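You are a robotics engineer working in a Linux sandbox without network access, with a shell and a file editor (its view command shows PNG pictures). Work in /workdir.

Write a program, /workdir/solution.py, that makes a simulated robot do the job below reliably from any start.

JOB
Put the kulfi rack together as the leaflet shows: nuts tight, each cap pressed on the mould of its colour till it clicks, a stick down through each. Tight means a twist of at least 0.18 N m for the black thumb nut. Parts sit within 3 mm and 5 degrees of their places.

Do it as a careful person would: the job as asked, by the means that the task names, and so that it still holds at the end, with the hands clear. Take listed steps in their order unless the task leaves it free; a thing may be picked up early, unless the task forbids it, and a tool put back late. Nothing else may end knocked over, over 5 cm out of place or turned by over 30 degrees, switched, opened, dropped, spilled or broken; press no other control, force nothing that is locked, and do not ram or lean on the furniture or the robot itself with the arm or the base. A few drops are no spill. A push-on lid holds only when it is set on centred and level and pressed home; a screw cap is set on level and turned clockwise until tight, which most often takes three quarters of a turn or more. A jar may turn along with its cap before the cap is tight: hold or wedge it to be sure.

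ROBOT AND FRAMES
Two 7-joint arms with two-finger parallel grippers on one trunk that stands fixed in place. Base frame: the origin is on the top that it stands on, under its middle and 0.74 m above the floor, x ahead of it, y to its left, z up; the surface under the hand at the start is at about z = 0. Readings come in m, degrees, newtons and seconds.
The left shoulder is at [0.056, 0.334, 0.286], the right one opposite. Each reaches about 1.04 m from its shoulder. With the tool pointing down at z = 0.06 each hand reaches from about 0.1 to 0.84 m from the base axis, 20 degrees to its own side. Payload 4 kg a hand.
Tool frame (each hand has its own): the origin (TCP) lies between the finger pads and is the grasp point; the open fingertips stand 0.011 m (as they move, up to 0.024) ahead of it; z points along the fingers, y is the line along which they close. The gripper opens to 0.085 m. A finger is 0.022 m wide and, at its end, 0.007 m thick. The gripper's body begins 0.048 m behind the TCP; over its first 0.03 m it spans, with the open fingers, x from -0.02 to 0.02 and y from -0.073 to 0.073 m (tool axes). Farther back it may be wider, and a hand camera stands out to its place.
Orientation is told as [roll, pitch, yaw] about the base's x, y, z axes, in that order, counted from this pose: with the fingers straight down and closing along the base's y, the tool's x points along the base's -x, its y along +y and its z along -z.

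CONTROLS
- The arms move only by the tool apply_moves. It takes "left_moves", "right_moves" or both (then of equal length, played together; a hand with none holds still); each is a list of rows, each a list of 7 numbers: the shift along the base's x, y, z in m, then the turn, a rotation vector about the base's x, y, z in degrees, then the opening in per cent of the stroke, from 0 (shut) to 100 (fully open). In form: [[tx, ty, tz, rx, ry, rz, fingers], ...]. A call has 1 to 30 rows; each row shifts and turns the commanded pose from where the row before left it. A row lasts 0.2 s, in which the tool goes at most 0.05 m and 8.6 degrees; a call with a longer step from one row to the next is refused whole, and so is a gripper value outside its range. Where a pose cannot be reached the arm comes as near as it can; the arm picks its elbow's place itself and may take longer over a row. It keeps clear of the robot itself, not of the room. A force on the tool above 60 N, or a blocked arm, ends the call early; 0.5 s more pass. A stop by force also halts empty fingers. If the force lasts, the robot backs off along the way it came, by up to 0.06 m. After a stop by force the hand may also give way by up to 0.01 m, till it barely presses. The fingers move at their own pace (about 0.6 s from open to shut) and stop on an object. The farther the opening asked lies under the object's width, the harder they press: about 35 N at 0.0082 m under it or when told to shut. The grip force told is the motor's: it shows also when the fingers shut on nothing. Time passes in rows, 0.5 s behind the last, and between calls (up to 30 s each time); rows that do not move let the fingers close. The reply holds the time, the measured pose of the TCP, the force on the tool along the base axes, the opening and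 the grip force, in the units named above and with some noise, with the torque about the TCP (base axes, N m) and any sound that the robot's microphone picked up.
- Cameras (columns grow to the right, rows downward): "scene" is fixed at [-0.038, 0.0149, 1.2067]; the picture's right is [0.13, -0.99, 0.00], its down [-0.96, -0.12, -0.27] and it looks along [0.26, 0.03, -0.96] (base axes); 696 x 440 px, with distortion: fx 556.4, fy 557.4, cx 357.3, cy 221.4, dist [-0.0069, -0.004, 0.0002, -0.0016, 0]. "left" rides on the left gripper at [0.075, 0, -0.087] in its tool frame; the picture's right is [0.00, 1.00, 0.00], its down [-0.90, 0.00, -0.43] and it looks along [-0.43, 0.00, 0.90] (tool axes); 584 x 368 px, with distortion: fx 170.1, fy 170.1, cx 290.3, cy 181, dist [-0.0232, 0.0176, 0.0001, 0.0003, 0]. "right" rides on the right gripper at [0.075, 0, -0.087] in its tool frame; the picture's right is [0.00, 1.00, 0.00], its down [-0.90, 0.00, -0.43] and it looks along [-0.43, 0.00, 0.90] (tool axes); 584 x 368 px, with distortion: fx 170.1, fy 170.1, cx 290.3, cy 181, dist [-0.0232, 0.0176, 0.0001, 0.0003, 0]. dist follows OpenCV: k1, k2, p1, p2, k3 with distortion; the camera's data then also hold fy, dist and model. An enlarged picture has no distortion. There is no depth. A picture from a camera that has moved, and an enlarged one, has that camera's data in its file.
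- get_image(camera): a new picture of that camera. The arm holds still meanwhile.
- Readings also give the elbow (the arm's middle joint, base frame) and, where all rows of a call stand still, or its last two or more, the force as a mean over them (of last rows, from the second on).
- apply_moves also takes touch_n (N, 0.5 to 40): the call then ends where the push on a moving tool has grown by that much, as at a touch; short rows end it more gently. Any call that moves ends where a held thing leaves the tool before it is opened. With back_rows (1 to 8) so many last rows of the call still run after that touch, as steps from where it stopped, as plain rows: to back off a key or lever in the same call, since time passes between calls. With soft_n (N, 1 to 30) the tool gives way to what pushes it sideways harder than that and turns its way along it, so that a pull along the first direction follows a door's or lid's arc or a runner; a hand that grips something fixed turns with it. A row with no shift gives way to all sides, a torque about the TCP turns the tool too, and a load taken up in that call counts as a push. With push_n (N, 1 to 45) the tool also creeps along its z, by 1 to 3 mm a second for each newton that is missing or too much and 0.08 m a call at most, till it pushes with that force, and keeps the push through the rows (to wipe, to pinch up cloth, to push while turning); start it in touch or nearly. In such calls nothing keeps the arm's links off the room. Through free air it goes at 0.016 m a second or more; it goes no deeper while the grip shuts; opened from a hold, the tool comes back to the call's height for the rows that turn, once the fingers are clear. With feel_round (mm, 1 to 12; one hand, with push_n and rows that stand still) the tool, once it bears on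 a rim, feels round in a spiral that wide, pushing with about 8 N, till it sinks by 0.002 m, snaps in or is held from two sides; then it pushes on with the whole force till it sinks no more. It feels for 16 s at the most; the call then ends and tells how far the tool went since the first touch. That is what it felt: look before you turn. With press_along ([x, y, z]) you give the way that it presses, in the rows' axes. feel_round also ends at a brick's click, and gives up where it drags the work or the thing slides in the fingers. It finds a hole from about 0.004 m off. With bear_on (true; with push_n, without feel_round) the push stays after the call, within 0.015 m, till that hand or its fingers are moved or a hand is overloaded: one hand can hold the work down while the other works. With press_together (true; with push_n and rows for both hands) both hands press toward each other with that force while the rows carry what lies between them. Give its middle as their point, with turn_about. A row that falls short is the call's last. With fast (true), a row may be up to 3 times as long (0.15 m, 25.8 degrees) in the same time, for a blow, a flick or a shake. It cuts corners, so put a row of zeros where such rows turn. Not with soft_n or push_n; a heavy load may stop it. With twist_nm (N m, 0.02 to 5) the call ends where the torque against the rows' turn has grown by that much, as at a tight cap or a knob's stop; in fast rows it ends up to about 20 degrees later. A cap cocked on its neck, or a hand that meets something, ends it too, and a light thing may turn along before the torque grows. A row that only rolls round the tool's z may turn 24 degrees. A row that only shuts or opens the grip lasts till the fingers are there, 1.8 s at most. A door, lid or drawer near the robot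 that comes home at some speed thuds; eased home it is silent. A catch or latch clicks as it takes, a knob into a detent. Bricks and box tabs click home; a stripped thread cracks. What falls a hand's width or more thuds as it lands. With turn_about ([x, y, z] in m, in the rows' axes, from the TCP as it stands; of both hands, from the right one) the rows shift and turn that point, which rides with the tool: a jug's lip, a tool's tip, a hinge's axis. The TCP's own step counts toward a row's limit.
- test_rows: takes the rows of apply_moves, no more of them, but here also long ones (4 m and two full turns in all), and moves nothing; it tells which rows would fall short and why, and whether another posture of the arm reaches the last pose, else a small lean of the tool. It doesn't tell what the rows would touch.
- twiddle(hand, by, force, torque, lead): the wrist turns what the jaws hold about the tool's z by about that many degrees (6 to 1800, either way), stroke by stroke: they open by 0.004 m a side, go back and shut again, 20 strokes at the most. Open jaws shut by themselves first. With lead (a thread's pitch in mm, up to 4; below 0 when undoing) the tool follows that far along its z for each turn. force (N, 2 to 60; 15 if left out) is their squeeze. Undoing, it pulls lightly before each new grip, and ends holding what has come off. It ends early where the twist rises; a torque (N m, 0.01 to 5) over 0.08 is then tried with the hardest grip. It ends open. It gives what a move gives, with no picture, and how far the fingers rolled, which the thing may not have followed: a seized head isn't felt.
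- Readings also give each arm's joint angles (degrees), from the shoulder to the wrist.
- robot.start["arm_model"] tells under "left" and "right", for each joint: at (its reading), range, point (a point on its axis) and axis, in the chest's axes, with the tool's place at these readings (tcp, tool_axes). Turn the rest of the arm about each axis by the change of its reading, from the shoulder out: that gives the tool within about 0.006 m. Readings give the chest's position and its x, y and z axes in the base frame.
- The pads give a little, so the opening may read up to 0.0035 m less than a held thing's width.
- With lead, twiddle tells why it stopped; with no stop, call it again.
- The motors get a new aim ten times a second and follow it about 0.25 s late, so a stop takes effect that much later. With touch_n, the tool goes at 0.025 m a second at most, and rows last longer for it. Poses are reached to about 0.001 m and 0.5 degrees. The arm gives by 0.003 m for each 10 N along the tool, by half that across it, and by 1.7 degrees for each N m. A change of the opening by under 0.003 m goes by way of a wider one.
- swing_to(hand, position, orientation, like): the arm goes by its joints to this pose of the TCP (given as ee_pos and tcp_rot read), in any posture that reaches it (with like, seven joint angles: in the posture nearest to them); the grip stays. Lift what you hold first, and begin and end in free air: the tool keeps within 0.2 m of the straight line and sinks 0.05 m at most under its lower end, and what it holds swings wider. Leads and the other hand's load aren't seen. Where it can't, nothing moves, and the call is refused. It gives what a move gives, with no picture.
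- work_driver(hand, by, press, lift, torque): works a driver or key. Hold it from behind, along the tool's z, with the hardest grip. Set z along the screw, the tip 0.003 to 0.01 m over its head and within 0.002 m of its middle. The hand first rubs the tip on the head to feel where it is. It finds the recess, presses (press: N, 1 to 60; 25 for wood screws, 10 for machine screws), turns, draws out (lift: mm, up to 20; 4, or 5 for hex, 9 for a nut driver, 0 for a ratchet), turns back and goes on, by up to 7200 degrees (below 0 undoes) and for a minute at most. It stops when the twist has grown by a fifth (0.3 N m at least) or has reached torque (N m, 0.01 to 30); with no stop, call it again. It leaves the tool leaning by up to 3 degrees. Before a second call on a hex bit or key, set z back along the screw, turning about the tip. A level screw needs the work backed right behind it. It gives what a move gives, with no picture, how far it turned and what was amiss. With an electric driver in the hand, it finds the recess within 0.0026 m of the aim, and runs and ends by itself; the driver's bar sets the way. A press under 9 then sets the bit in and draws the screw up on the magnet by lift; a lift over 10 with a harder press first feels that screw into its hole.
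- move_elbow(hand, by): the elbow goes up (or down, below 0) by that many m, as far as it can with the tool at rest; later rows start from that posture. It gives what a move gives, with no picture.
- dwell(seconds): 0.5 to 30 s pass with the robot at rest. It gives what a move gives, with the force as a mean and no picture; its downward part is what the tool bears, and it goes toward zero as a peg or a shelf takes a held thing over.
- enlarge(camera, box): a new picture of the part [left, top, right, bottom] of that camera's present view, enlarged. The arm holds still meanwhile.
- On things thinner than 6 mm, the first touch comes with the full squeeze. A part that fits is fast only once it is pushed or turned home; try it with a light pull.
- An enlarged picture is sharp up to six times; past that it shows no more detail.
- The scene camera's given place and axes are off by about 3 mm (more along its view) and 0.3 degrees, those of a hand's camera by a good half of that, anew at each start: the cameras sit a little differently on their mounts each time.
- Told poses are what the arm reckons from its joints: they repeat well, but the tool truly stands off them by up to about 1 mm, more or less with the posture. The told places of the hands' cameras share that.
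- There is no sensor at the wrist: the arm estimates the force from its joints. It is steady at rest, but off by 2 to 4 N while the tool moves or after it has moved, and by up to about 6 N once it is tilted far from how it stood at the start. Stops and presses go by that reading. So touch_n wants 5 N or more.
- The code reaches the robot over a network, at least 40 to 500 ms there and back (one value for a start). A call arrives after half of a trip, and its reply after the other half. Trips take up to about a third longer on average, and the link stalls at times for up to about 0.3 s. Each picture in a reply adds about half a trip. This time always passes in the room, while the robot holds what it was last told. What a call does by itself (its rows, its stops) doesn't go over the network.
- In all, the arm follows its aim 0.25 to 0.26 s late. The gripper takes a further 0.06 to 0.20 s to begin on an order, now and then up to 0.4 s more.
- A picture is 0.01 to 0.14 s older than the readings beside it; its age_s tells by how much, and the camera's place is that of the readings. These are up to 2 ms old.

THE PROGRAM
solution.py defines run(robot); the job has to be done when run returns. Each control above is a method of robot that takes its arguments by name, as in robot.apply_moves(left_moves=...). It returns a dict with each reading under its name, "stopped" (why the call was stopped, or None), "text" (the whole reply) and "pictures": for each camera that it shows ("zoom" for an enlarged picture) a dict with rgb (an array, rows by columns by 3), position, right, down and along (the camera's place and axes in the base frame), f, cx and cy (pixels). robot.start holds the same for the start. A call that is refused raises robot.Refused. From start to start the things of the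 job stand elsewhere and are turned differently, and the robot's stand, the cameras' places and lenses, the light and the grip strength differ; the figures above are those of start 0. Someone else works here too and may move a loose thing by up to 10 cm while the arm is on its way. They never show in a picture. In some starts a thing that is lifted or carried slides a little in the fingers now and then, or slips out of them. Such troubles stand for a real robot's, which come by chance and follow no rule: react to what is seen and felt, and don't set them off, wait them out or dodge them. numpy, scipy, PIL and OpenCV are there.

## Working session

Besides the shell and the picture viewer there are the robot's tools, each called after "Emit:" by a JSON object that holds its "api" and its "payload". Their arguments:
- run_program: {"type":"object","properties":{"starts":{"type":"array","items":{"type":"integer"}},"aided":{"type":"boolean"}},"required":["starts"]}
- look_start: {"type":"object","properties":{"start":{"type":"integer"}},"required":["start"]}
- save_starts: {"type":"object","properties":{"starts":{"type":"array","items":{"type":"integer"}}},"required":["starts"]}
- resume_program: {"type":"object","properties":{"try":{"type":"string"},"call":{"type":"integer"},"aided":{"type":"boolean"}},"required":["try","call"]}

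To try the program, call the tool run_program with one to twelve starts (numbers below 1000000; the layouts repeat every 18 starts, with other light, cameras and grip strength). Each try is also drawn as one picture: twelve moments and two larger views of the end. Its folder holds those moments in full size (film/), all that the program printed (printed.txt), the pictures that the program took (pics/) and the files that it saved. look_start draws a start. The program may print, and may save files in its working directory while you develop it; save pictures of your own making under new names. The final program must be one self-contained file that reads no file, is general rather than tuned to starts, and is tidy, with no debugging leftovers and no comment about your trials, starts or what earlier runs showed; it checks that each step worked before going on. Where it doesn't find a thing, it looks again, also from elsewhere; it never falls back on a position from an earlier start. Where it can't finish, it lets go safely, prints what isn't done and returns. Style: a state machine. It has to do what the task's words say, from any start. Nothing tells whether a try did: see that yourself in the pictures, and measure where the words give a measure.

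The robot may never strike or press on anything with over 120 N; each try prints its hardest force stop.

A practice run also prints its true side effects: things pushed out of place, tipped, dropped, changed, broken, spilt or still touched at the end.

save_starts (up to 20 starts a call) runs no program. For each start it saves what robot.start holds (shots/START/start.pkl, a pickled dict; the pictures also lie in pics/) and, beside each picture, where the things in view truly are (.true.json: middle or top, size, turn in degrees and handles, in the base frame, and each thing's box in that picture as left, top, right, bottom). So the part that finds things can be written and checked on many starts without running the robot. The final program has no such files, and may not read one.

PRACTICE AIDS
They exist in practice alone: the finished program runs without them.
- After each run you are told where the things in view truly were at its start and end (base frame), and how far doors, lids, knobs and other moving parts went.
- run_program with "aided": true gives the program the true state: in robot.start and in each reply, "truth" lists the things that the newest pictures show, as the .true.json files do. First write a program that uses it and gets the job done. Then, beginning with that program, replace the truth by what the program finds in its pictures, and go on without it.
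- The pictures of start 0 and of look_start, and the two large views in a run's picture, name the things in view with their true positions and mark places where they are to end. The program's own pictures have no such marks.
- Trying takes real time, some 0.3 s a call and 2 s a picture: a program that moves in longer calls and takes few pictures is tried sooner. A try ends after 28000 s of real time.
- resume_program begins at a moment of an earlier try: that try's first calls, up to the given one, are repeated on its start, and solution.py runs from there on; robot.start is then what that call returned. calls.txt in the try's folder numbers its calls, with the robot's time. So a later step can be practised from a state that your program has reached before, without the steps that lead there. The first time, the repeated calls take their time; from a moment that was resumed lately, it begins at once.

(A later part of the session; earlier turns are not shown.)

View /workdir/dev/m0.png

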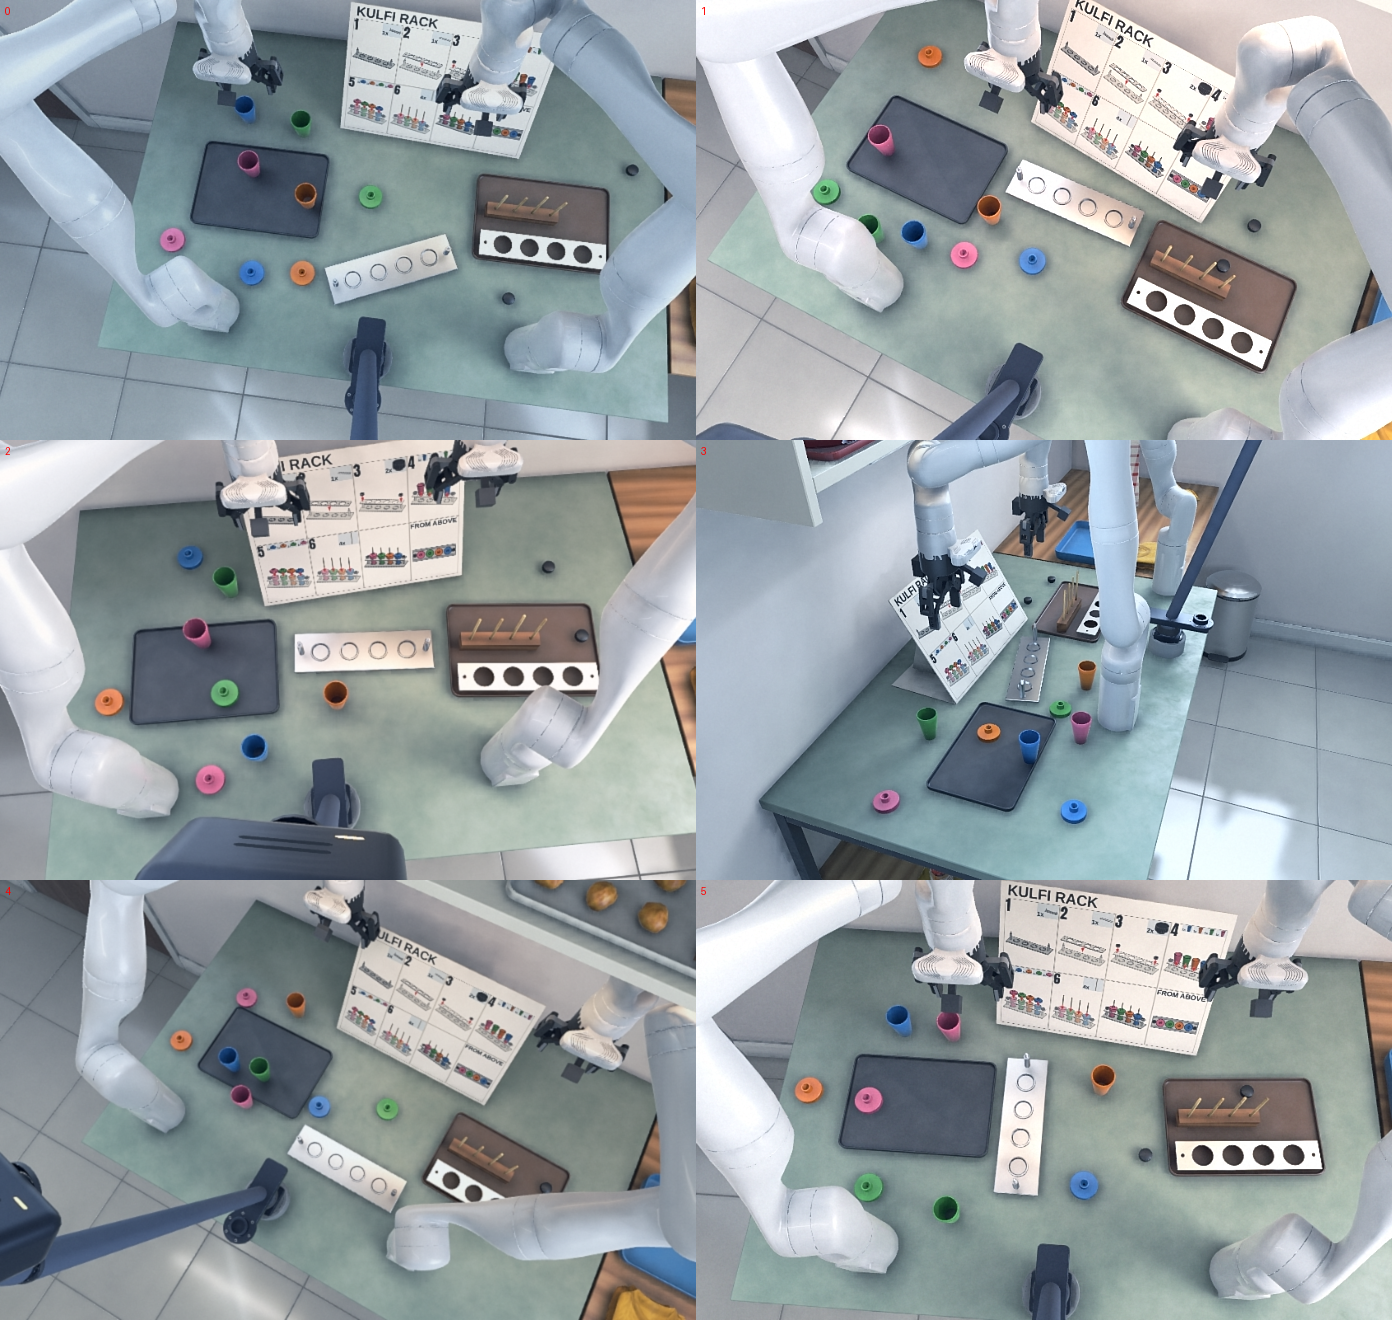

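View /workdir/dev/m1.png

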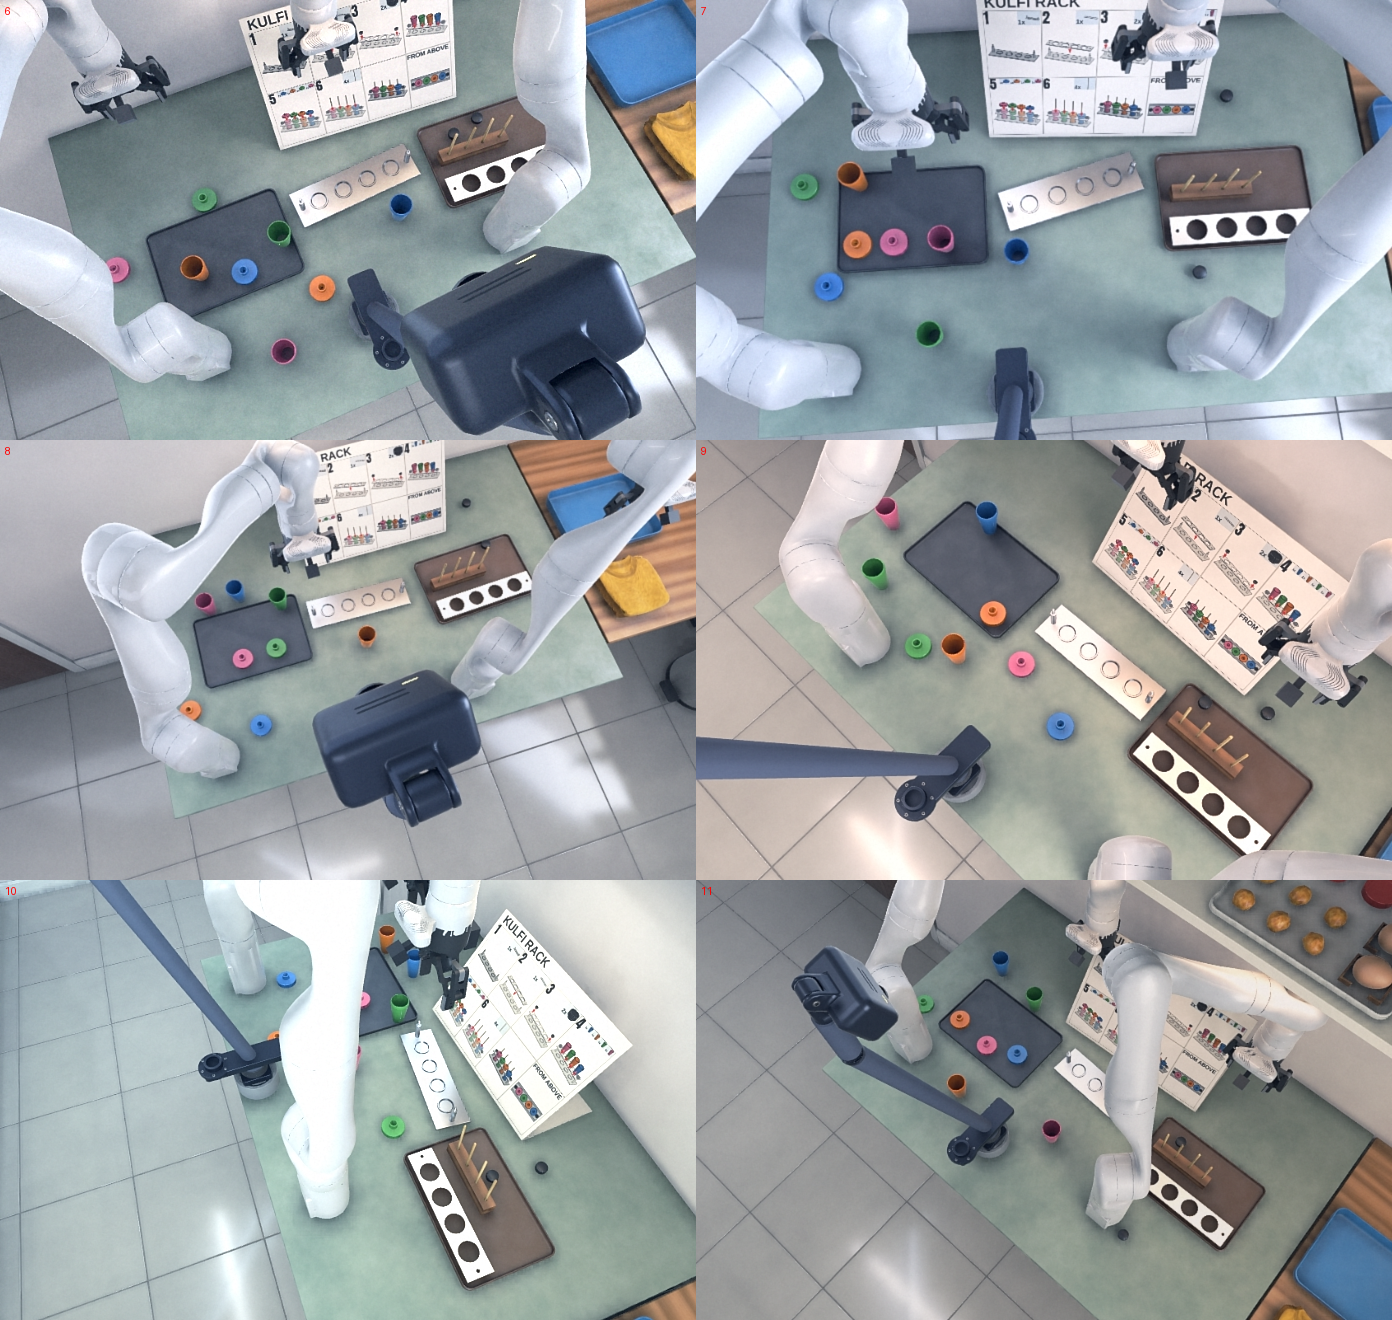

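View /workdir/dev/m2.png

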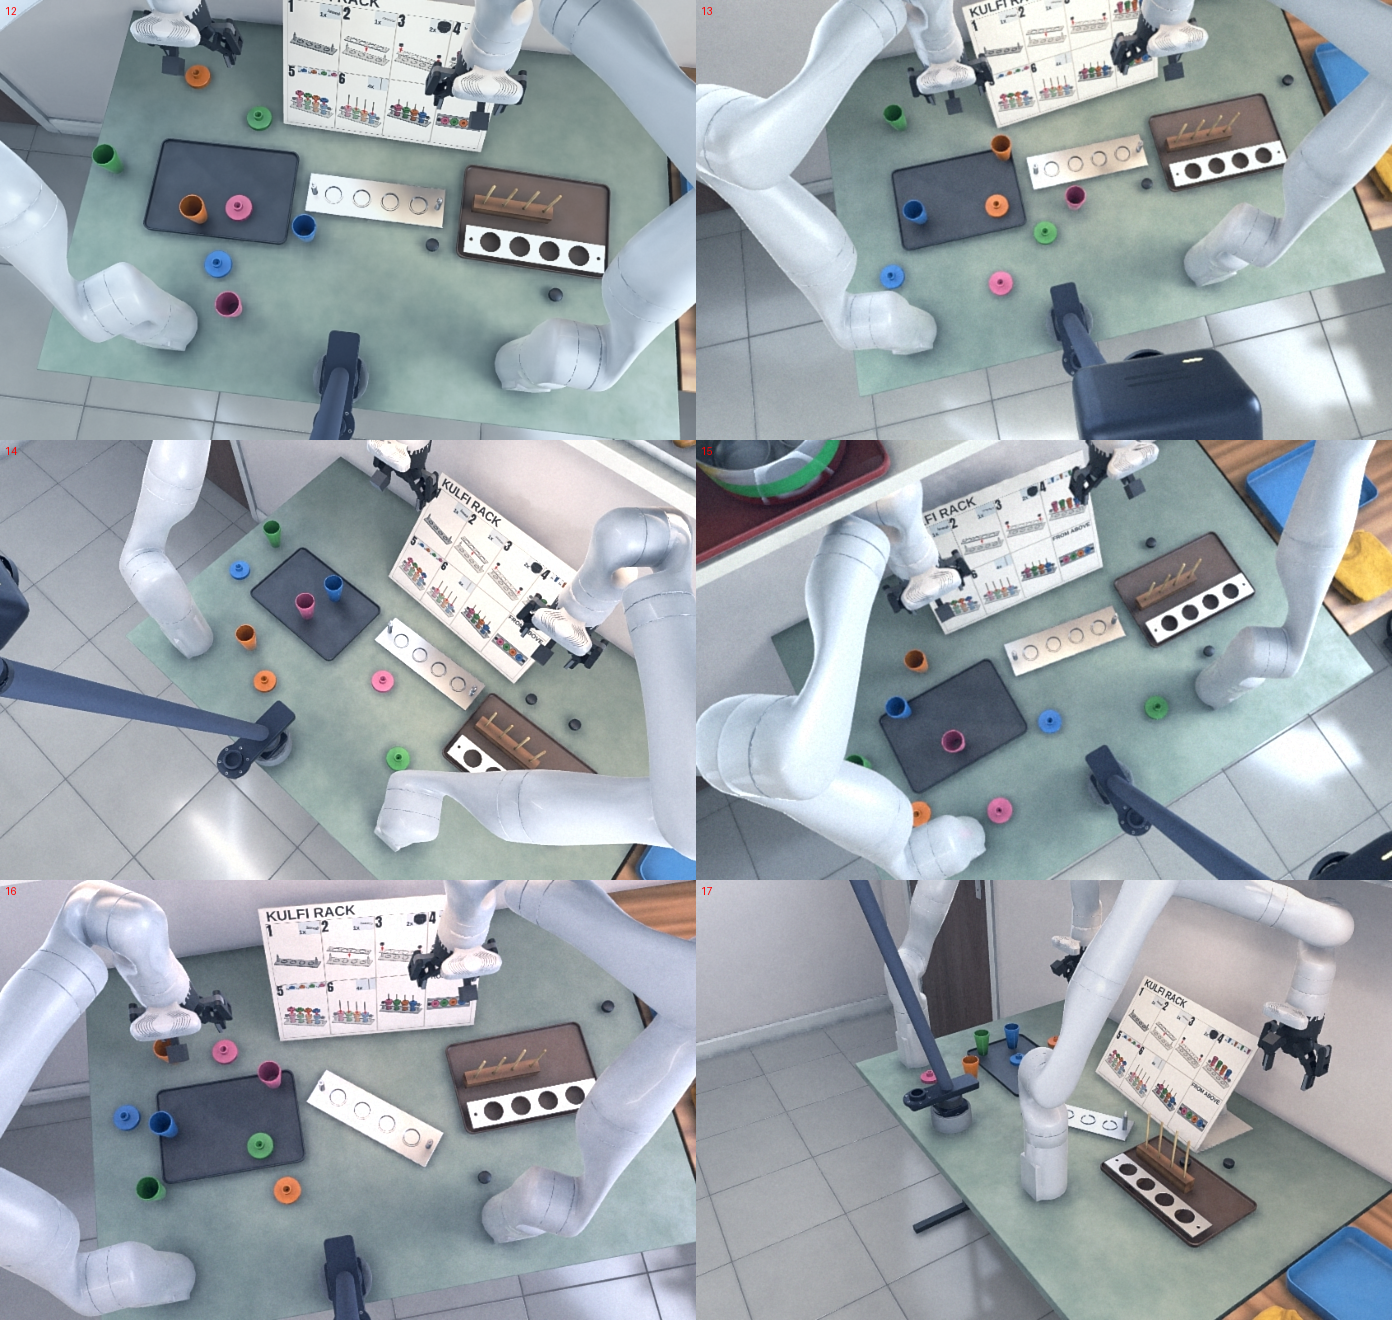

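```bash
cd /workdir; cat > solution.py <<'E'
from PIL import Image
def run(robot):
    boxes={'l1':[300,15,420,90],'l2':[415,20,545,110],'l3':[295,80,410,160],'l4':[395,90,530,180],'base':[270,170,380,320],'tray':[460,190,635,305],'left':[90,120,280,240],'nut':[425,255,475,295]}
    for k,b in boxes.items():
        r=robot.enlarge(camera='scene',box=b)
        p=r['pictures']['zoom']
        print(k,p['rgb'].shape,{a:v for a,v in p.items() if a!='rgb'})
        Image.fromarray(p['rgb']).save(k+'.png')
    print(r['text']); print(list(r.keys()))
    print(dir(robot))
E
```

```text
(no output)
```

Emit:
{"api": "run_program", "payload": {"starts": [5], "aided": true}}

```text
start 5: the program ran to its end; ended at 2 s after 8 calls; force stops 0; side effects: none; picture: runs/003_start5/film.png
truly, at the start (base frame, m): kulfi rack base middle [0.313, 0.079, 0.031], turned -180.0 degrees; holed guide middle [0.275, -0.357, 0.022], turned -86.0 degrees; pink kulfi mould middle [0.496, 0.239, 0.035], turned 57.0 degrees; bamboo stick middle [0.341, -0.241, 0.069], turned -86.0 degrees; green kulfi mould middle [0.127, 0.195, 0.035], turned -125.0 degrees; bamboo stick middle [0.344, -0.281, 0.069], turned -86.0 degrees; orange kulfi mould middle [0.399, -0.072, 0.035], turned 126.0 degrees; bamboo stick middle [0.348, -0.321, 0.069], turned -86.0 degrees; blue kulfi mould middle [0.5, 0.341, 0.035], turned -101.0 degrees; bamboo stick middle [0.35, -0.361, 0.069], turned -86.0 degrees; black thumb nut middle [0.265, -0.163, 0.009], turned 165.0 degrees; black thumb nut middle [0.409, -0.363, 0.013], turned 28.0 degrees; pink mould cap middle [0.339, 0.386, 0.016], turned 144.0 degrees; green mould cap middle [0.166, 0.356, 0.012], turned -130.0 degrees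; orange mould cap middle [0.353, 0.51, 0.012], turned 67.0 degrees; blue mould cap middle [0.199, -0.048, 0.012], turned -52.0 degrees
truly, at the end (base frame, m): kulfi rack base middle [0.313, 0.079, 0.031], turned -180.0 degrees; holed guide middle [0.275, -0.357, 0.022], turned -86.0 degrees; pink kulfi mould middle [0.496, 0.239, 0.035], turned 57.0 degrees; bamboo stick middle [0.341, -0.241, 0.069], turned -86.0 degrees; green kulfi mould middle [0.127, 0.195, 0.035], turned -125.0 degrees; bamboo stick middle [0.344, -0.281, 0.069], turned -86.0 degrees; orange kulfi mould middle [0.399, -0.072, 0.035], turned 126.0 degrees; bamboo stick middle [0.348, -0.321, 0.069], turned -86.0 degrees; blue kulfi mould middle [0.5, 0.341, 0.035], turned -101.0 degrees; bamboo stick middle [0.35, -0.361, 0.069], turned -86.0 degrees; black thumb nut middle [0.265, -0.163, 0.009], turned 165.0 degrees; black thumb nut middle [0.409, -0.363, 0.013], turned 28.0 degrees; pink mould cap middle [0.339, 0.386, 0.016], turned 144.0 degrees; green mould cap middle [0.166, 0.356, 0.012], turned -130.0 degrees; orange mould cap middle [0.353, 0.51, 0.012], turned 67.0 degrees; blue mould cap middle [0.199, -0.048, 0.012], turned -52.0 degrees
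351 ]), 'along': array([ 0.3502,  0.0234, -0.9364]), 'f': 3445.1, 'cx': 331.5, 'cy': 1197.6, 'age_s': 0.031}
l2 (441, 696, 3) {'position': array([-0.0535, -0.006 ,  1.1155]), 'right': array([ 0.0668, -0.9978,  0.    ]), 'down': array([-0.9343, -0.0625, -0.351 ]), 'along': array([ 0.3502,  0.0234, -0.9364]), 'f': 2900.5, 'cx': -252.6, 'cy': 983.1, 'age_s': 0.05}
l3 (441, 696, 3) {'position': array([-0.0535, -0.006 ,  1.1155]), 'right': array([ 0.0668, -0.9978,  0.    ]), 'down': array([-0.9343, -0.0625, -0.351 ]), 'along': array([ 0.3502,  0.0234, -0.9364]), 'f': 3276.9, 'cx': 374.0, 'cy': 778.1, 'age_s': 0.052}
l4 (441, 696, 3) {'position': array([-0.0535, -0.006 ,  1.1155]), 'right': array([ 0.0668, -0.9978,  0.    ]), 'down': array([-0.9343, -0.0625, -0.351 ]), 'along': array([ 0.3502,  0.0234, -0.9364]), 'f': 2908.5, 'cx': -167.8, 'cy': 642.7, 'age_s': 0.044}
base (441, 696, 3) {'position': array([-0.0535, -0.006 ,  1.1155]), 'right': array([ 0.0668, -0.9978,  0.    ]), 'down': array([-0.9343, -0.0625, -0.351 ]), 'along': array([ 0.3502,  0.0234, -0.9364]), 'f': 1750.2, 'cx': 442.8, 'cy': 150.9, 'age_s': 0.056}
tray (441, 696, 3) {'position': array([-0.0535, -0.006 ,  1.1155]), 'right': array([ 0.0668, -0.9978,  0.    ]), 'down': array([-0.9343, -0.0625, -0.351 ]), 'along': array([ 0.3502,  0.0234, -0.9364]), 'f': 2276.0, 'cx': -382.3, 'cy': 120.3, 'age_s': 0.055}
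left (441, 696, 3) {'position': array([-0.0535, -0.006 ,  1.1155]), 'right': array([ 0.0668, -0.9978,  0.    ]), 'down': array([-0.9343, -0.0625, -0.351 ]), 'along': array([ 0.3502,  0.0234, -0.9364]), 'f': 2179.7, 'cx': 979.0, 'cy': 371.8, 'age_s': 0.027}
nut (441, 696, 3) {'position': array([-0.0535, -0.006 ,  1.1155]), 'right': array([ 0.0668, -0.9978,  0.    ]), 'down': array([-0.9343, -0.0625, -0.351 ]), 'along': array([ 0.3502,  0.0234, -0.9364]), 'f': 6547.1, 'cx': -673.8, 'cy': -369.1, 'age_s': 0.052}
11.01 times; it has an f, cx and cy of its own
['stopped', 'text', '11.01 times; it has an f, cx and cy of its own', 'truth', 'pictures']
['Refused', '__class__', '__delattr__', '__dict__', '__dir__', '__doc__', '__eq__', '__firstlineno__', '__format__', '__ge__', '__getattr__', '__getattribute__', '__getstate__', '__gt__', '__hash__', '__init__', '__init_subclass__', '__le__', '__lt__', '__module__', '__ne__', '__new__', '__reduce__', '__reduce_ex__', '__repr__', '__setattr__', '__sizeof__', '__static_attributes__', '__str__', '__subclasshook__', '__weakref__', '_answer', '_n', 'start']
```

```bash
cd /workdir; ls -R runs/003_start5 | head -60; cat > dev/grid.py <<'E'
import sys
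from PIL import Image, ImageDraw
out=sys.argv[1]; n=int(sys.argv[2]); fs=sys.argv[3:]
ims=[Image.open(f).convert('RGB') for f in fs]
w=max(i.width for i in ims);h=max(i.height for i in ims)
W=Image.new('RGB',(w*n,h*((len(ims)+n-1)//n)))
for k,i in enumerate(ims):
    ImageDraw.Draw(i).text((3,3),fs[k].split('/')[-1],fill='red')
    W.paste(i,((k%n)*w,(k//n)*h))
W.save(out)
E
cd runs/003_start5; D=$(dirname $(find . -name l1.png)); python3 ../../dev/grid.py ../../dev/g.png 2 $D/l1.png $D/l2.png $D/l3.png $D/l4.png;  python3 ../../dev/grid.py ../../dev/g2.png 2 $D/base.png $D/tray.png $D/left.png $D/nut.png
```

```text
runs/003_start5:
base.png
calls.txt
film
film.png
l1.png
l2.png
l3.png
l4.png
left.png
nut.png
pics
printed.txt
solution.py
tray.png

runs/003_start5/film:
00_0s.png
01_0s.png
02_0s.png
03_0s.png
04_0s.png
05_0s.png
06_2s.png
07_2s.png
08_2s.png
09_2s.png
10_2s.png
11_2s.png

runs/003_start5/pics:
000_left.json
000_left.png
000_right.json
000_right.png
000_scene.json
000_scene.png
001_zoom.json
001_zoom.png
002_zoom.json
002_zoom.png
003_zoom.json
003_zoom.png
004_zoom.json
004_zoom.png
005_zoom.json
005_zoom.png
006_zoom.json
006_zoom.png
007_zoom.json
007_zoom.png
008_zoom.json
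008_zoom.png
```

View /workdir/dev/g.png

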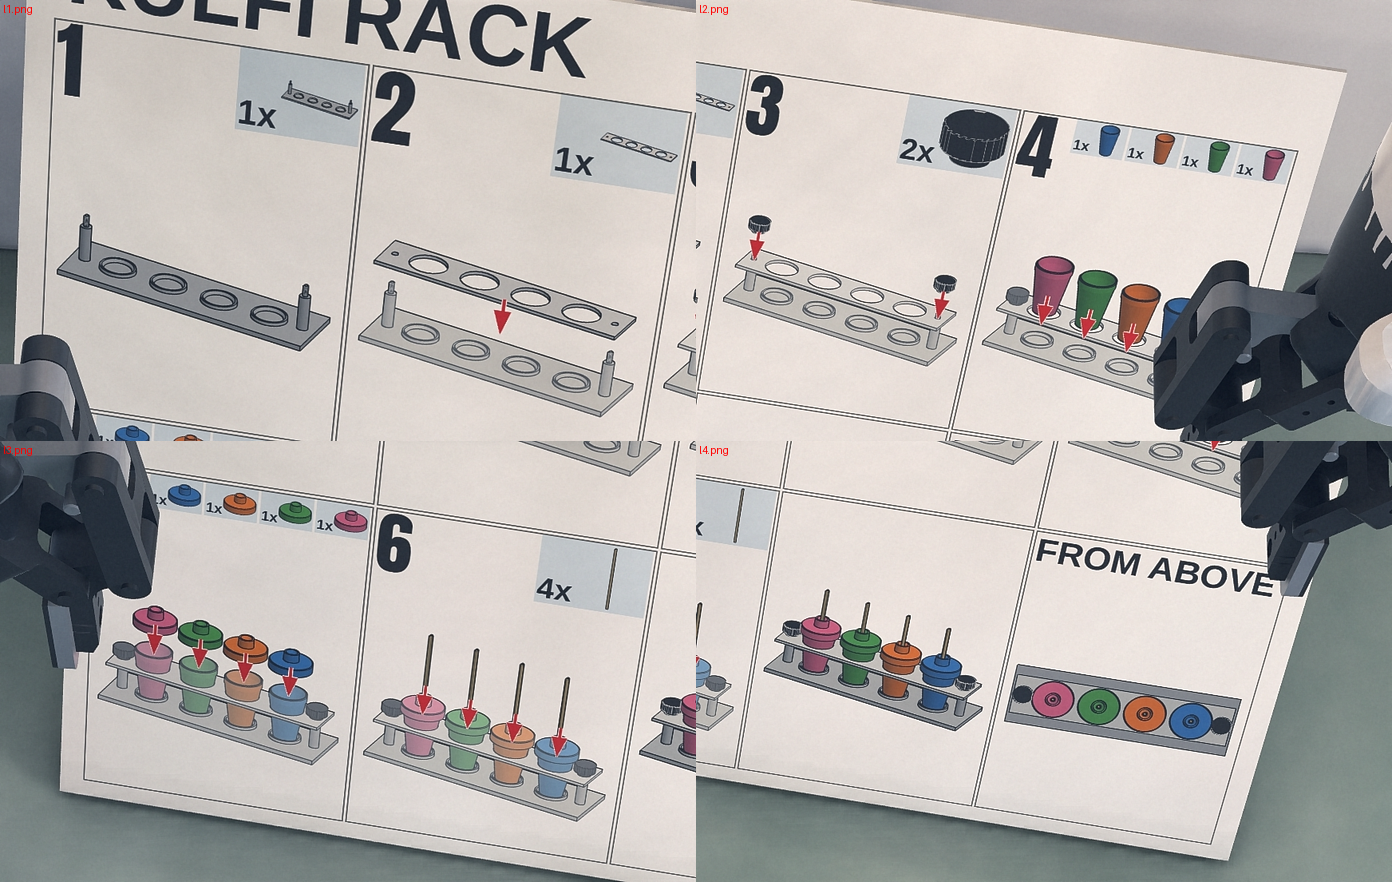

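View /workdir/dev/g2.png

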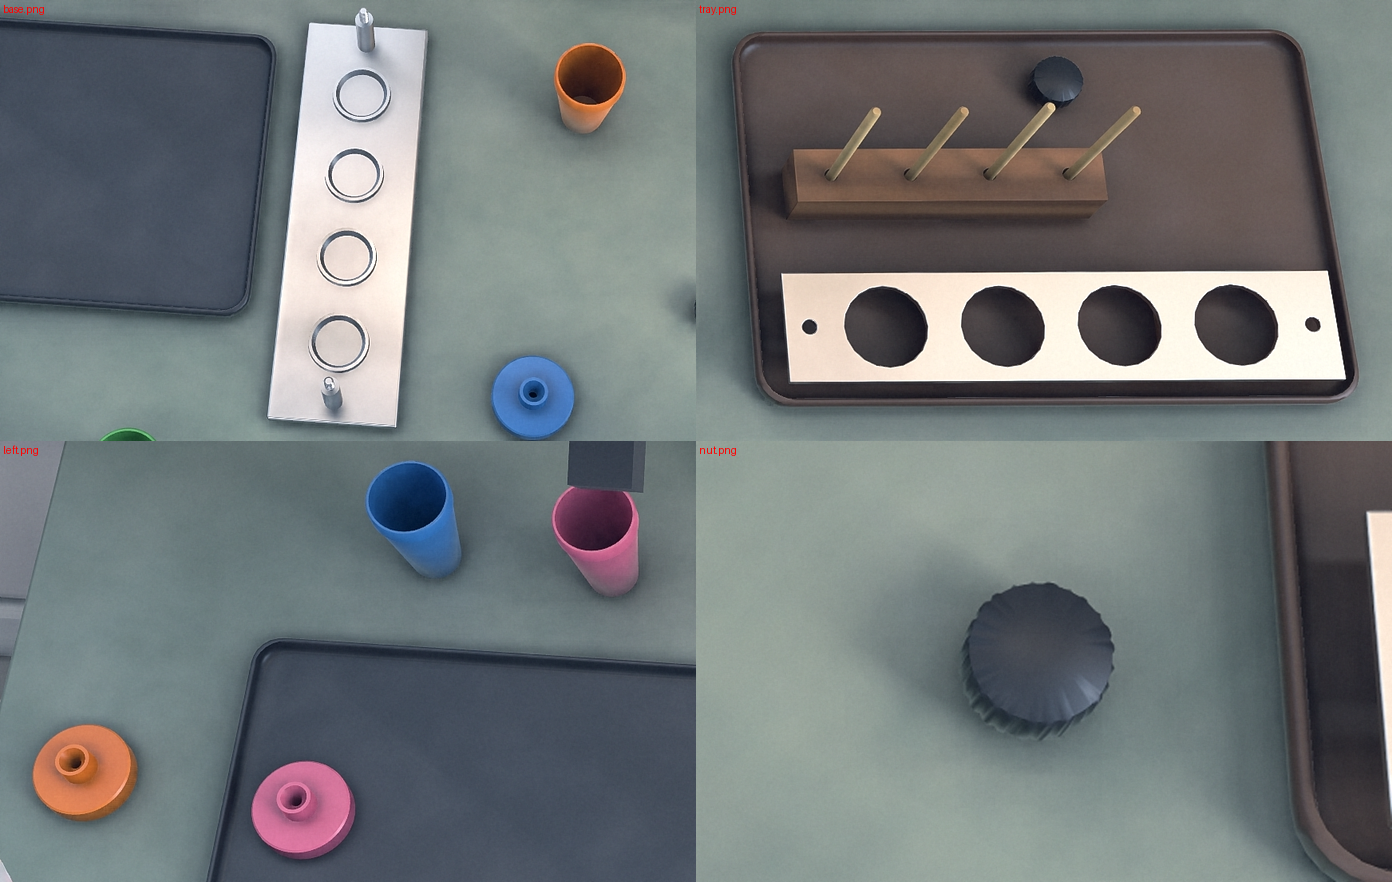

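```bash
cd /workdir; cat > dev/lib0.py <<'E'
import numpy as np, pickle, time
from scipy.spatial.transform import Rotation as Rot
R0=np.diag([-1.,1.,-1.])
def rot_of(rpy): return Rot.from_euler('xyz',rpy,degrees=True).as_matrix()@R0
def down(yaw): return rot_of([0,0,yaw])
class B:
    def __init__(s,robot):
        s.r=robot; s.st=dict(robot.start); s.grip={h:min(100,s.st[h+'_width']/0.085*100) if s.st[h+'_gripper_force']<5 else 0 for h in('left','right')}; s.n=0; s.log=[]
    def up(s,r):
        for k,v in r.items():
            if k!='pictures': s.st[k]=v
        return r
    def pos(s,h): return np.array(s.st[h+'_ee_pos'])
    def R(s,h): return rot_of(s.st[h+'_tcp_rot'])
    def show(s,h,tag,r):
        extra=[l for l in r['text'].split('\n') if not l.startswith(('left_','right_','chest','t:'))]
        print(tag,'t',s.st['t'],s.st[h+'_ee_pos'],s.st[h+'_tcp_rot'],'F',s.st[h+'_contact_force'],'T',s.st[h+'_ft_torque'],'w',s.st[h+'_width'],s.st[h+'_gripper_force'],'q',s.st[h+'_joint angles'],extra)
    def rows(s,h,rows,**kw):
        r=s.up(s.r.apply_moves(**{h+'_moves':[[float(x) for x in q] for q in rows]},**kw)); return r
    def go(s,h,p=None,R=None,g=None,step=0.04,turn=None,tag='go',hold=0,**kw):
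        if g is not None: s.grip[h]=g
        d=np.zeros(3) if p is None else np.array(p)-s.pos(h)
        rv=np.zeros(3) if R is None else Rot.from_matrix(R@s.R(h).T).as_rotvec(degrees=True)
        if turn is not None: rv=np.array([0,0,turn])
        n=int(max(1,np.ceil(np.linalg.norm(d)/step),np.ceil(np.linalg.norm(rv)/8.4)))
        rows=[list(d/n)+list(rv/n)+[s.grip[h]]]*n+[[0]*6+[s.grip[h]]]*hold
        for i in range(0,len(rows),30):
            r=s.rows(h,rows[i:i+30],**kw)
            if r['stopped']: break
        s.show(h,tag,r)
        return r
    def pic(s,cam,name,box=None):
        r=s.r.get_image(camera=cam) if box is None else s.r.enlarge(camera=cam,box=[float(b) for b in box])
        p=dict(list(r['pictures'].values())[0]); p['state']={k:v for k,v in s.st.items() if k not in('pictures','arm_model')}; p['truth']=r.get('truth')
        if 'truth' in r: s.st['truth']=r['truth']
        pickle.dump(p,open(name+'.pkl','wb')); return p
    def zoom(s,h,name,P,rad):
        R=s.R(h); c=s.pos(h)+R@[0.075,0,-0.087]
        C=R@np.array([[0,1,0],[-.9033,0,-.429],[-.429,0,.9033]]).T
        v=C.T@(np.array(P)-c); u=170.1*v[:2]/v[2]+[290.3,181]; r=max(31,170.1*rad/v[2])
        return s.pic(h,name,[max(0,u[0]-r),max(0,u[1]-r),min(584,u[0]+r),min(368,u[1]+r)])
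def things(t,name):
    t=t['things'] if isinstance(t,dict) else t
    return [x for x in t if name in x['name']]
E
cat dev/lib0.py > solution.py; cat >> solution.py <<'E'
def run(robot):
    b=B(robot); T=robot.start['truth']; h='right'
    base=things(T,'base')[0]; g=things(T,'guide')[0]
    for turn in (90,-90,-300):
        r=robot.test_rows(right_moves=[[0,0,0,0,0,turn,100]]); print(turn,{k:v for k,v in r.items() if k!='truth'})
    t=time.time()
    r=b.go(h,[0.30,-0.2,0.25]); print(list(r.keys()),list(r['pictures']),time.time()-t)
    r=b.go(h,turn=-90)
    r=b.go(h,[g['centre'][0],g['centre'][1],0.2],down(-90))
    r=b.go(h,[g['centre'][0],g['centre'][1],0.2],down(-90))
    r=b.go(h);r=b.go(h)
    t=time.time();b.pic(h,'g0'); print(time.time()-t); b.zoom(h,'g0z',g['centre'],0.15);print(time.time()-t)
    c=np.array(base['centre'])
    r=b.go(h,[c[0],c[1],0.2],down(-90))
    b.zoom(h,'b0z',c,0.16)
    r=b.go(h,[c[0],c[1],0.1],down(-90))
    b.pic(h,'b1')
    a=np.radians(base['yaw']); ax=np.array([np.cos(a),np.sin(a),0])
    b.zoom(h,'post',c+ax*0.123+[0,0,0.005],0.04)
    b.zoom(h,'ring',c-ax*0.085-[0,0,0.025],0.04)
    b.zoom(h,'fing',b.pos(h),0.04)
    for gg in (60,30,0):
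        b.go(h,g=gg,hold=3); b.zoom(h,'fing%d'%gg,b.pos(h),0.04)
    print(robot.get_image(camera='scene').keys())
E
```

```text
(no output)
```

Emit:
{"api": "run_program", "payload": {"starts": [12], "aided": true}}

```text
start 12: the program ran to its end; ended at 30 s after 25 calls; force stops 0; side effects: none; picture: runs/004_start12/film.png
truly, at the start (base frame, m): kulfi rack base middle [0.354, -0.027, 0.031], turned -91.0 degrees; holed guide middle [0.284, -0.347, 0.022], turned -92.0 degrees; pink kulfi mould middle [0.103, 0.219, 0.035], turned 70.0 degrees; bamboo stick middle [0.363, -0.24, 0.069], turned -92.0 degrees; green kulfi mould middle [0.365, 0.514, 0.035], turned 15.0 degrees; bamboo stick middle [0.361, -0.28, 0.069], turned -92.0 degrees; orange kulfi mould middle [0.278, 0.32, 0.039], turned 176.0 degrees; bamboo stick middle [0.36, -0.32, 0.069], turned -92.0 degrees; blue kulfi mould middle [0.266, 0.102, 0.035], turned -6.0 degrees; bamboo stick middle [0.358, -0.36, 0.069], turned -92.0 degrees; black thumb nut middle [0.272, -0.148, 0.009], turned -59.0 degrees; black thumb nut middle [0.2, -0.393, 0.009], turned -13.0 degrees; pink mould cap middle [0.304, 0.245, 0.016], turned -8.0 degrees; green mould cap middle [0.508, 0.238, 0.012], turned -62.0 degrees; orange mould cap middle [0.592, 0.387, 0.012], turned -23.0 degrees; blue mould cap middle [0.186, 0.266, 0.012], turned 166.0 degrees
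truly, at the end (base frame, m): kulfi rack base middle [0.354, -0.027, 0.031], turned -91.0 degrees; holed guide middle [0.284, -0.347, 0.022], turned -92.0 degrees; pink kulfi mould middle [0.103, 0.219, 0.035], turned 70.0 degrees; bamboo stick middle [0.363, -0.24, 0.069], turned -92.0 degrees; green kulfi mould middle [0.365, 0.514, 0.035], turned 15.0 degrees; bamboo stick middle [0.361, -0.28, 0.069], turned -92.0 degrees; orange kulfi mould middle [0.278, 0.32, 0.039], turned 176.0 degrees; bamboo stick middle [0.36, -0.32, 0.069], turned -92.0 degrees; blue kulfi mould middle [0.266, 0.102, 0.035], turned -6.0 degrees; bamboo stick middle [0.358, -0.36, 0.069], turned -92.0 degrees; black thumb nut middle [0.272, -0.148, 0.009], turned -59.0 degrees; black thumb nut middle [0.2, -0.393, 0.009], turned -13.0 degrees; pink mould cap middle [0.304, 0.245, 0.016], turned -8.0 degrees; green mould cap middle [0.508, 0.238, 0.012], turned -62.0 degrees; orange mould cap middle [0.592, 0.387, 0.012], turned -23.0 degrees; blue mould cap middle [0.186, 0.266, 0.012], turned 166.0 degrees
 'right_joint angles', 'right_elbow', "right joints allow a turn about the tool's z of", 'chest position', 'chest axes', 'truth', 'pictures'] [] 0.9184460639953613
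go t 5.7 [0.3, -0.2, 0.2496] [0.2, 0.0, -90.0] F [0.1, 0.2, 0.3] T [-0.1, 0.1, 0.04] w 0.0851 0.1 q [-11.7, 0.3, -39.6, 117.7, 0.3, 61.8, 61.9] ["right joints allow a turn about the tool's z of: [230.0, -110.0]"]
go t 8.1 [0.2845, -0.346, 0.2009] [0.0, 0.0, -89.9] F [-0.3, 2.0, 1.1] T [-0.35, -0.05, 0.06] w 0.0851 0.0 q [-25.6, -2.5, -20.2, 130.8, -1.1, 51.5, 96.2] ["right joints allow a turn about the tool's z of: [270.0, -80.0]"]
go t 9.9 [0.2837, -0.3472, 0.1998] [0.0, 0.0, -90.0] F [0.4, 0.7, 1.3] T [-0.25, 0.11, -0.02] w 0.0851 0.1 q [-25.8, -2.5, -20.0, 131.1, -1.1, 51.2, 96.5] ["right joints allow a turn about the tool's z of: [270.0, -80.0]"]
go t 10.9 [0.2837, -0.3472, 0.1997] [0.0, 0.0, -89.9] F [0.2, 0.9, 1.2] T [-0.25, 0.06, 0.0] w 0.0851 0.0 q [-25.8, -2.4, -20.0, 131.1, -1.1, 51.2, 96.5] ["right joints allow a turn about the tool's z of: [270.0, -80.0]"]
go t 12.0 [0.2837, -0.3472, 0.1998] [0.0, 0.0, -89.9] F [0.5, 1.3, 1.4] T [-0.28, 0.09, -0.01] w 0.0851 0.0 q [-25.8, -2.5, -20.0, 131.1, -1.1, 51.2, 96.5] ["right joints allow a turn about the tool's z of: [270.0, -80.0]"]
1.5197181701660156
2.2971973419189453
go t 16.5 [0.3538, -0.0284, 0.2003] [0.0, 0.0, -89.9] F [-0.8, -0.5, 0.2] T [-0.05, -0.15, 0.17] w 0.0851 0.1 q [19.2, 26.5, -37.8, 99.6, 18.4, 60.2, 26.8] ["right joints allow a turn about the tool's z of: [280.0, -200.0]"]
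go t 19.3 [0.3542, -0.0254, 0.0997] [-0.1, -0.1, -90.4] F [-1.5, 1.0, 1.0] T [-0.16, -0.14, -0.01] w 0.0851 0.1 q [24.2, 35.6, -31.7, 106.9, 25.6, 44.9, 19.9] ["right joints allow a turn about the tool's z of: [280.0, -190.0]"]
go t 23.2 [0.3542, -0.0255, 0.0996] [-0.1, -0.1, -90.4] F [-1.1, 0.7, 1.5] T [-0.19, -0.13, 0.06] w 0.0512 0.0 q [24.2, 35.6, -31.7, 106.9, 25.6, 44.9, 19.9] ["right joints allow a turn about the tool's z of: [280.0, -190.0]"]
go t 25.9 [0.3542, -0.0254, 0.0996] [-0.1, -0.1, -90.4] F [-0.7, 0.6, 1.7] T [-0.15, -0.11, 0.02] w 0.0253 0.2 q [24.2, 35.6, -31.7, 106.9, 25.6, 44.9, 19.9] ["right joints allow a turn about the tool's z of: [280.0, -190.0]"]
go t 28.5 [0.3542, -0.0254, 0.0996] [-0.1, -0.1, -90.4] F [-0.7, 0.8, 1.3] T [-0.16, -0.12, 0.03] w 0.0 32.0 q [24.2, 35.6, -31.7, 106.9, 25.6, 44.9, 19.9] ["right joints allow a turn about the tool's z of: [280.0, -190.0]"]
dict_keys(['stopped', 'text', 'taken', 'truth', 'pictures'])
```

Emit:
{"api": "save_starts", "payload": {"starts": [18,19,20,21,22,23,24,25,26,27,28,29,30,31,32,33,34,35]}}

```text
shots/18: start.pkl, pics/000_scene.true.json, pics/000_right.true.json, pics/000_left.true.json
shots/19: start.pkl, pics/000_scene.true.json, pics/000_right.true.json, pics/000_left.true.json
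shots/20: start.pkl, pics/000_scene.true.json, pics/000_right.true.json, pics/000_left.true.json
shots/21: start.pkl, pics/000_scene.true.json, pics/000_right.true.json, pics/000_left.true.json
shots/22: start.pkl, pics/000_scene.true.json, pics/000_right.true.json, pics/000_left.true.json
shots/23: start.pkl, pics/000_scene.true.json, pics/000_right.true.json, pics/000_left.true.json
shots/24: start.pkl, pics/000_scene.true.json, pics/000_right.true.json, pics/000_left.true.json
shots/25: start.pkl, pics/000_scene.true.json, pics/000_right.true.json, pics/000_left.true.json
shots/26: start.pkl, pics/000_scene.true.json, pics/000_right.true.json, pics/000_left.true.json
shots/27: start.pkl, pics/000_scene.true.json, pics/000_right.true.json, pics/000_left.true.json
shots/28: start.pkl, pics/000_scene.true.json, pics/000_right.true.json, pics/000_left.true.json
shots/29: start.pkl, pics/000_scene.true.json, pics/000_right.true.json, pics/000_left.true.json
shots/30: start.pkl, pics/000_scene.true.json, pics/000_right.true.json, pics/000_left.true.json
shots/31: start.pkl, pics/000_scene.true.json, pics/000_right.true.json, pics/000_left.true.json
shots/32: start.pkl, pics/000_scene.true.json, pics/000_right.true.json, pics/000_left.true.json
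shots/33: start.pkl, pics/000_scene.true.json, pics/000_right.true.json, pics/000_left.true.json
shots/34: start.pkl, pics/000_scene.true.json, pics/000_right.true.json, pics/000_left.true.json
shots/35: start.pkl, pics/000_scene.true.json, pics/000_right.true.json, pics/000_left.true.json
```

```bash
cd /workdir; head -c 2200 runs/004_start12/printed.txt; echo; head -8 runs/004_start12/calls.txt | cut -c1-200; cat > dev/grid.py <<'E'
import sys,pickle
from PIL import Image, ImageDraw
out=sys.argv[1]; n=int(sys.argv[2]); fs=sys.argv[3:]
ims=[Image.fromarray(pickle.load(open(f,'rb'))['rgb']) if f.endswith('pkl') else Image.open(f).convert('RGB') for f in fs]
w=max(i.width for i in ims);h=max(i.height for i in ims)
W=Image.new('RGB',(w*n,h*((len(ims)+n-1)//n)))
for k,i in enumerate(ims):
    ImageDraw.Draw(i).text((3,3),fs[k].split('/')[-1],fill='red')
    W.paste(i,((k%n)*w,(k//n)*h))
W.save(out)
E
cd runs/004_start12;  python3 ../../dev/grid.py ../../dev/g.png 3 g0.pkl g0z.pkl b0z.pkl b1.pkl post.pkl ring.pkl fing60.pkl fing30.pkl fing0.pkl
python3 - <<'E'
import json,pickle,numpy as np
def L(s):
    T={}
    for c in ['scene','left','right']:
        for t in json.load(open(f'/workdir/shots/{s}/pics/000_{c}.true.json'))['things']:
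            T[(t['name'],tuple(t['centre']))]=t
    return T
for s in range(18):
    a,b=L(s),L(s+18)
    d=pickle.load(open(f'/workdir/shots/{s+18}/start.pkl','rb')); p=d['pictures']
    print(s,set(a)==set(b),p['scene']['position'],p['scene']['f'],p['left']['f'],p['left']['cx'],d['left_ee_pos'],np.round(p['left']['position']-d['left_ee_pos'],4))
E
```

```text
90 {'stopped': None, 'text': 'right hand would fall short: row 1 (row 1: joint 6, 7 at its end (1 is at the shoulder); short by 0.001 m and 5.0 degrees; another posture of the arm reaches the last pose)', 'right hand would fall short': 'row 1 (row 1: joint 6, 7 at its end (1 is at the shoulder); short by 0.001 m and 5.0 degrees; another posture of the arm reaches the last pose)', 'pictures': {}}
-90 {'stopped': None, 'text': 'every row is in reach', 'every row is in reach': '', 'pictures': {}}
-300 {'stopped': None, 'text': 'every row is in reach', 'every row is in reach': '', 'pictures': {}}
go t 2.7 [0.2998, -0.2003, 0.2499] [0.0, -0.1, 0.0] F [-1.7, 1.2, 0.8] T [-0.17, -0.25, 0.07] w 0.0851 0.0 q [-14.5, 0.4, -42.3, 117.6, 0.3, 62.0, 152.0] ["right joints allow a turn about the tool's z of: [320.0, -20.0]"]
['stopped', 'text', 't', 'left_ee_pos', 'left_tcp_rot', 'left_contact_force', 'left_ft_torque', 'left_width', 'left_gripper_force', 'left_joint angles', 'left_elbow', 'right_ee_pos', 'right_tcp_rot', 'right_contact_force', 'right_ft_torque', 'right_width', 'right_gripper_force', 'right_joint angles', 'right_elbow', "right joints allow a turn about the tool's z of", 'chest position', 'chest axes', 'truth', 'pictures'] [] 0.9184460639953613
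go t 5.7 [0.3, -0.2, 0.2496] [0.2, 0.0, -90.0] F [0.1, 0.2, 0.3] T [-0.1, 0.1, 0.04] w 0.0851 0.1 q [-11.7, 0.3, -39.6, 117.7, 0.3, 61.8, 61.9] ["right joints allow a turn about the tool's z of: [230.0, -110.0]"]
go t 8.1 [0.2845, -0.346, 0.2009] [0.0, 0.0, -89.9] F [-0.3, 2.0, 1.1] T [-0.35, -0.05, 0.06] w 0.0851 0.0 q [-25.6, -2.5, -20.2, 130.8, -1.1, 51.5, 96.2] ["right joints allow a turn about the tool's z of: [270.0, -80.0]"]
go t 9.9 [0.2837, -0.3472, 0.1998] [0.0, 0.0, -90.0] F [0.4, 0.7, 1.3] T [-0.25, 0.11, -0.02] w 0.0851 0.1 q [-25.8, -2.5, -20.0, 131.1, -1.1, 51.2, 96.5] ["right joints allow a turn about the tool's z of: [270.0, -80.0]"]
go t 10.9 [0.2837, -0.3472, 0.1997] [0.0, 0.0, -89.9] F [0.2, 0.9, 1.2] T [-0.25, 0.06, 0.0] w 0.0851 0.0 q [-25.8, -2.4, -20.0, 131.1, -1.1, 51.2, 96.5] ["right joints allow a turn about the tool's z of: [270.0, -80.0]"]
go t 12.0 [0.2837, -0.3472, 0.1998] [0.0, 0.0, -89.9] 
1 0.2 s test_rows
2 0.6 s test_rows
3 0.9 s test_rows
4 2.7 s apply_moves
5 5.7 s apply_moves
6 8.1 s apply_moves
7 9.9 s apply_moves
8 10.9 s apply_moves
0 False [-0.0519  0.1097  1.1932] 499.9 170.1 290.3 [0.4398, 0.3195, 0.2705] [-0.0751 -0.0002  0.0867]
1 True [ 0.0085 -0.0119  1.1417] 594.8 170.1 290.3 [0.3834, 0.254, 0.3236] [-0.0757 -0.0003  0.0868]
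2 True [-0.068  -0.0889  1.1029] 509.2 170.1 290.3 [0.4493, 0.0985, 0.2541] [-0.075  -0.0002  0.0869]
3 True [-0.2674  0.326   1.5343] 594.8 170.1 290.3 [0.4758, 0.5833, 0.269] [-0.0751 -0.0005  0.0868]
4 False [-0.0746  0.0531  1.1612] 594.8 170.1 290.3 [0.5428, 0.028, 0.3013] [-0.0749 -0.0006  0.0869]
5 True [ 0.0529 -0.0537  1.146 ] 594.8 170.1 290.3 [0.4329, 0.1543, 0.2555] [-0.0752 -0.0002  0.087 ]
6 True [-0.0491  0.1388  1.1302] 469.7 170.1 290.3 [0.4069, 0.2153, 0.2953] [-0.075  -0.0004  0.0866]
7 True [0.0097 0.0183 1.1223] 594.8 170.1 290.3 [0.3639, 0.0955, 0.3406] [-0.0746 -0.0001  0.0868]
8 True [ 0.0073 -0.2685  1.1939] 564.0 170.1 290.3 [0.5434, 0.0167, 0.287] [-0.0753  0.      0.087 ]
9 False [0.0298 0.087  1.196 ] 495.4 170.1 290.3 [0.5429, 0.0317, 0.3061] [-0.0754  0.0001  0.0869]
10 False [-0.1263 -0.0544  1.0952] 594.8 170.1 290.3 [0.3625, 0.1005, 0.3475] [-0.075  -0.0004  0.0868]
11 True [-0.0969  0.0367  1.1425] 453.6 170.1 290.3 [0.3758, -0.0202, 0.2598] [-0.075   0.      0.0872]
12 False [-0.0876  0.0496  1.1005] 584.4 170.1 290.3 [0.4147, 0.1982, 0.2913] [-0.0755  0.0001  0.0869]
13 True [-0.4958  0.6507  1.0659] 594.8 170.1 290.3 [0.5375, 0.0801, 0.2967] [-0.0749  0.0003  0.0869]
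14 False [-0.0758 -0.1291  1.1389] 519.5 170.1 290.3 [0.5384, 0.0784, 0.3064] [-0.0753 -0.0001  0.087 ]
15 False [-0.0509 -0.1474  1.1212] 576.4 170.1 290.3 [0.5352, 0.094, 0.262] [-0.0751 -0.0001  0.0866]
16 False [-0.0059 -0.0342  1.19  ] 594.8 170.1 290.3 [0.3486, 0.1419, 0.3462] [-0.075   0.0003  0.087 ]
17 False [-0.0605  0.142   1.1179] 318.5 170.1 290.3 [0.5433, -0.0196, 0.327] [-0.0755 -0.0003  0.0868]
```

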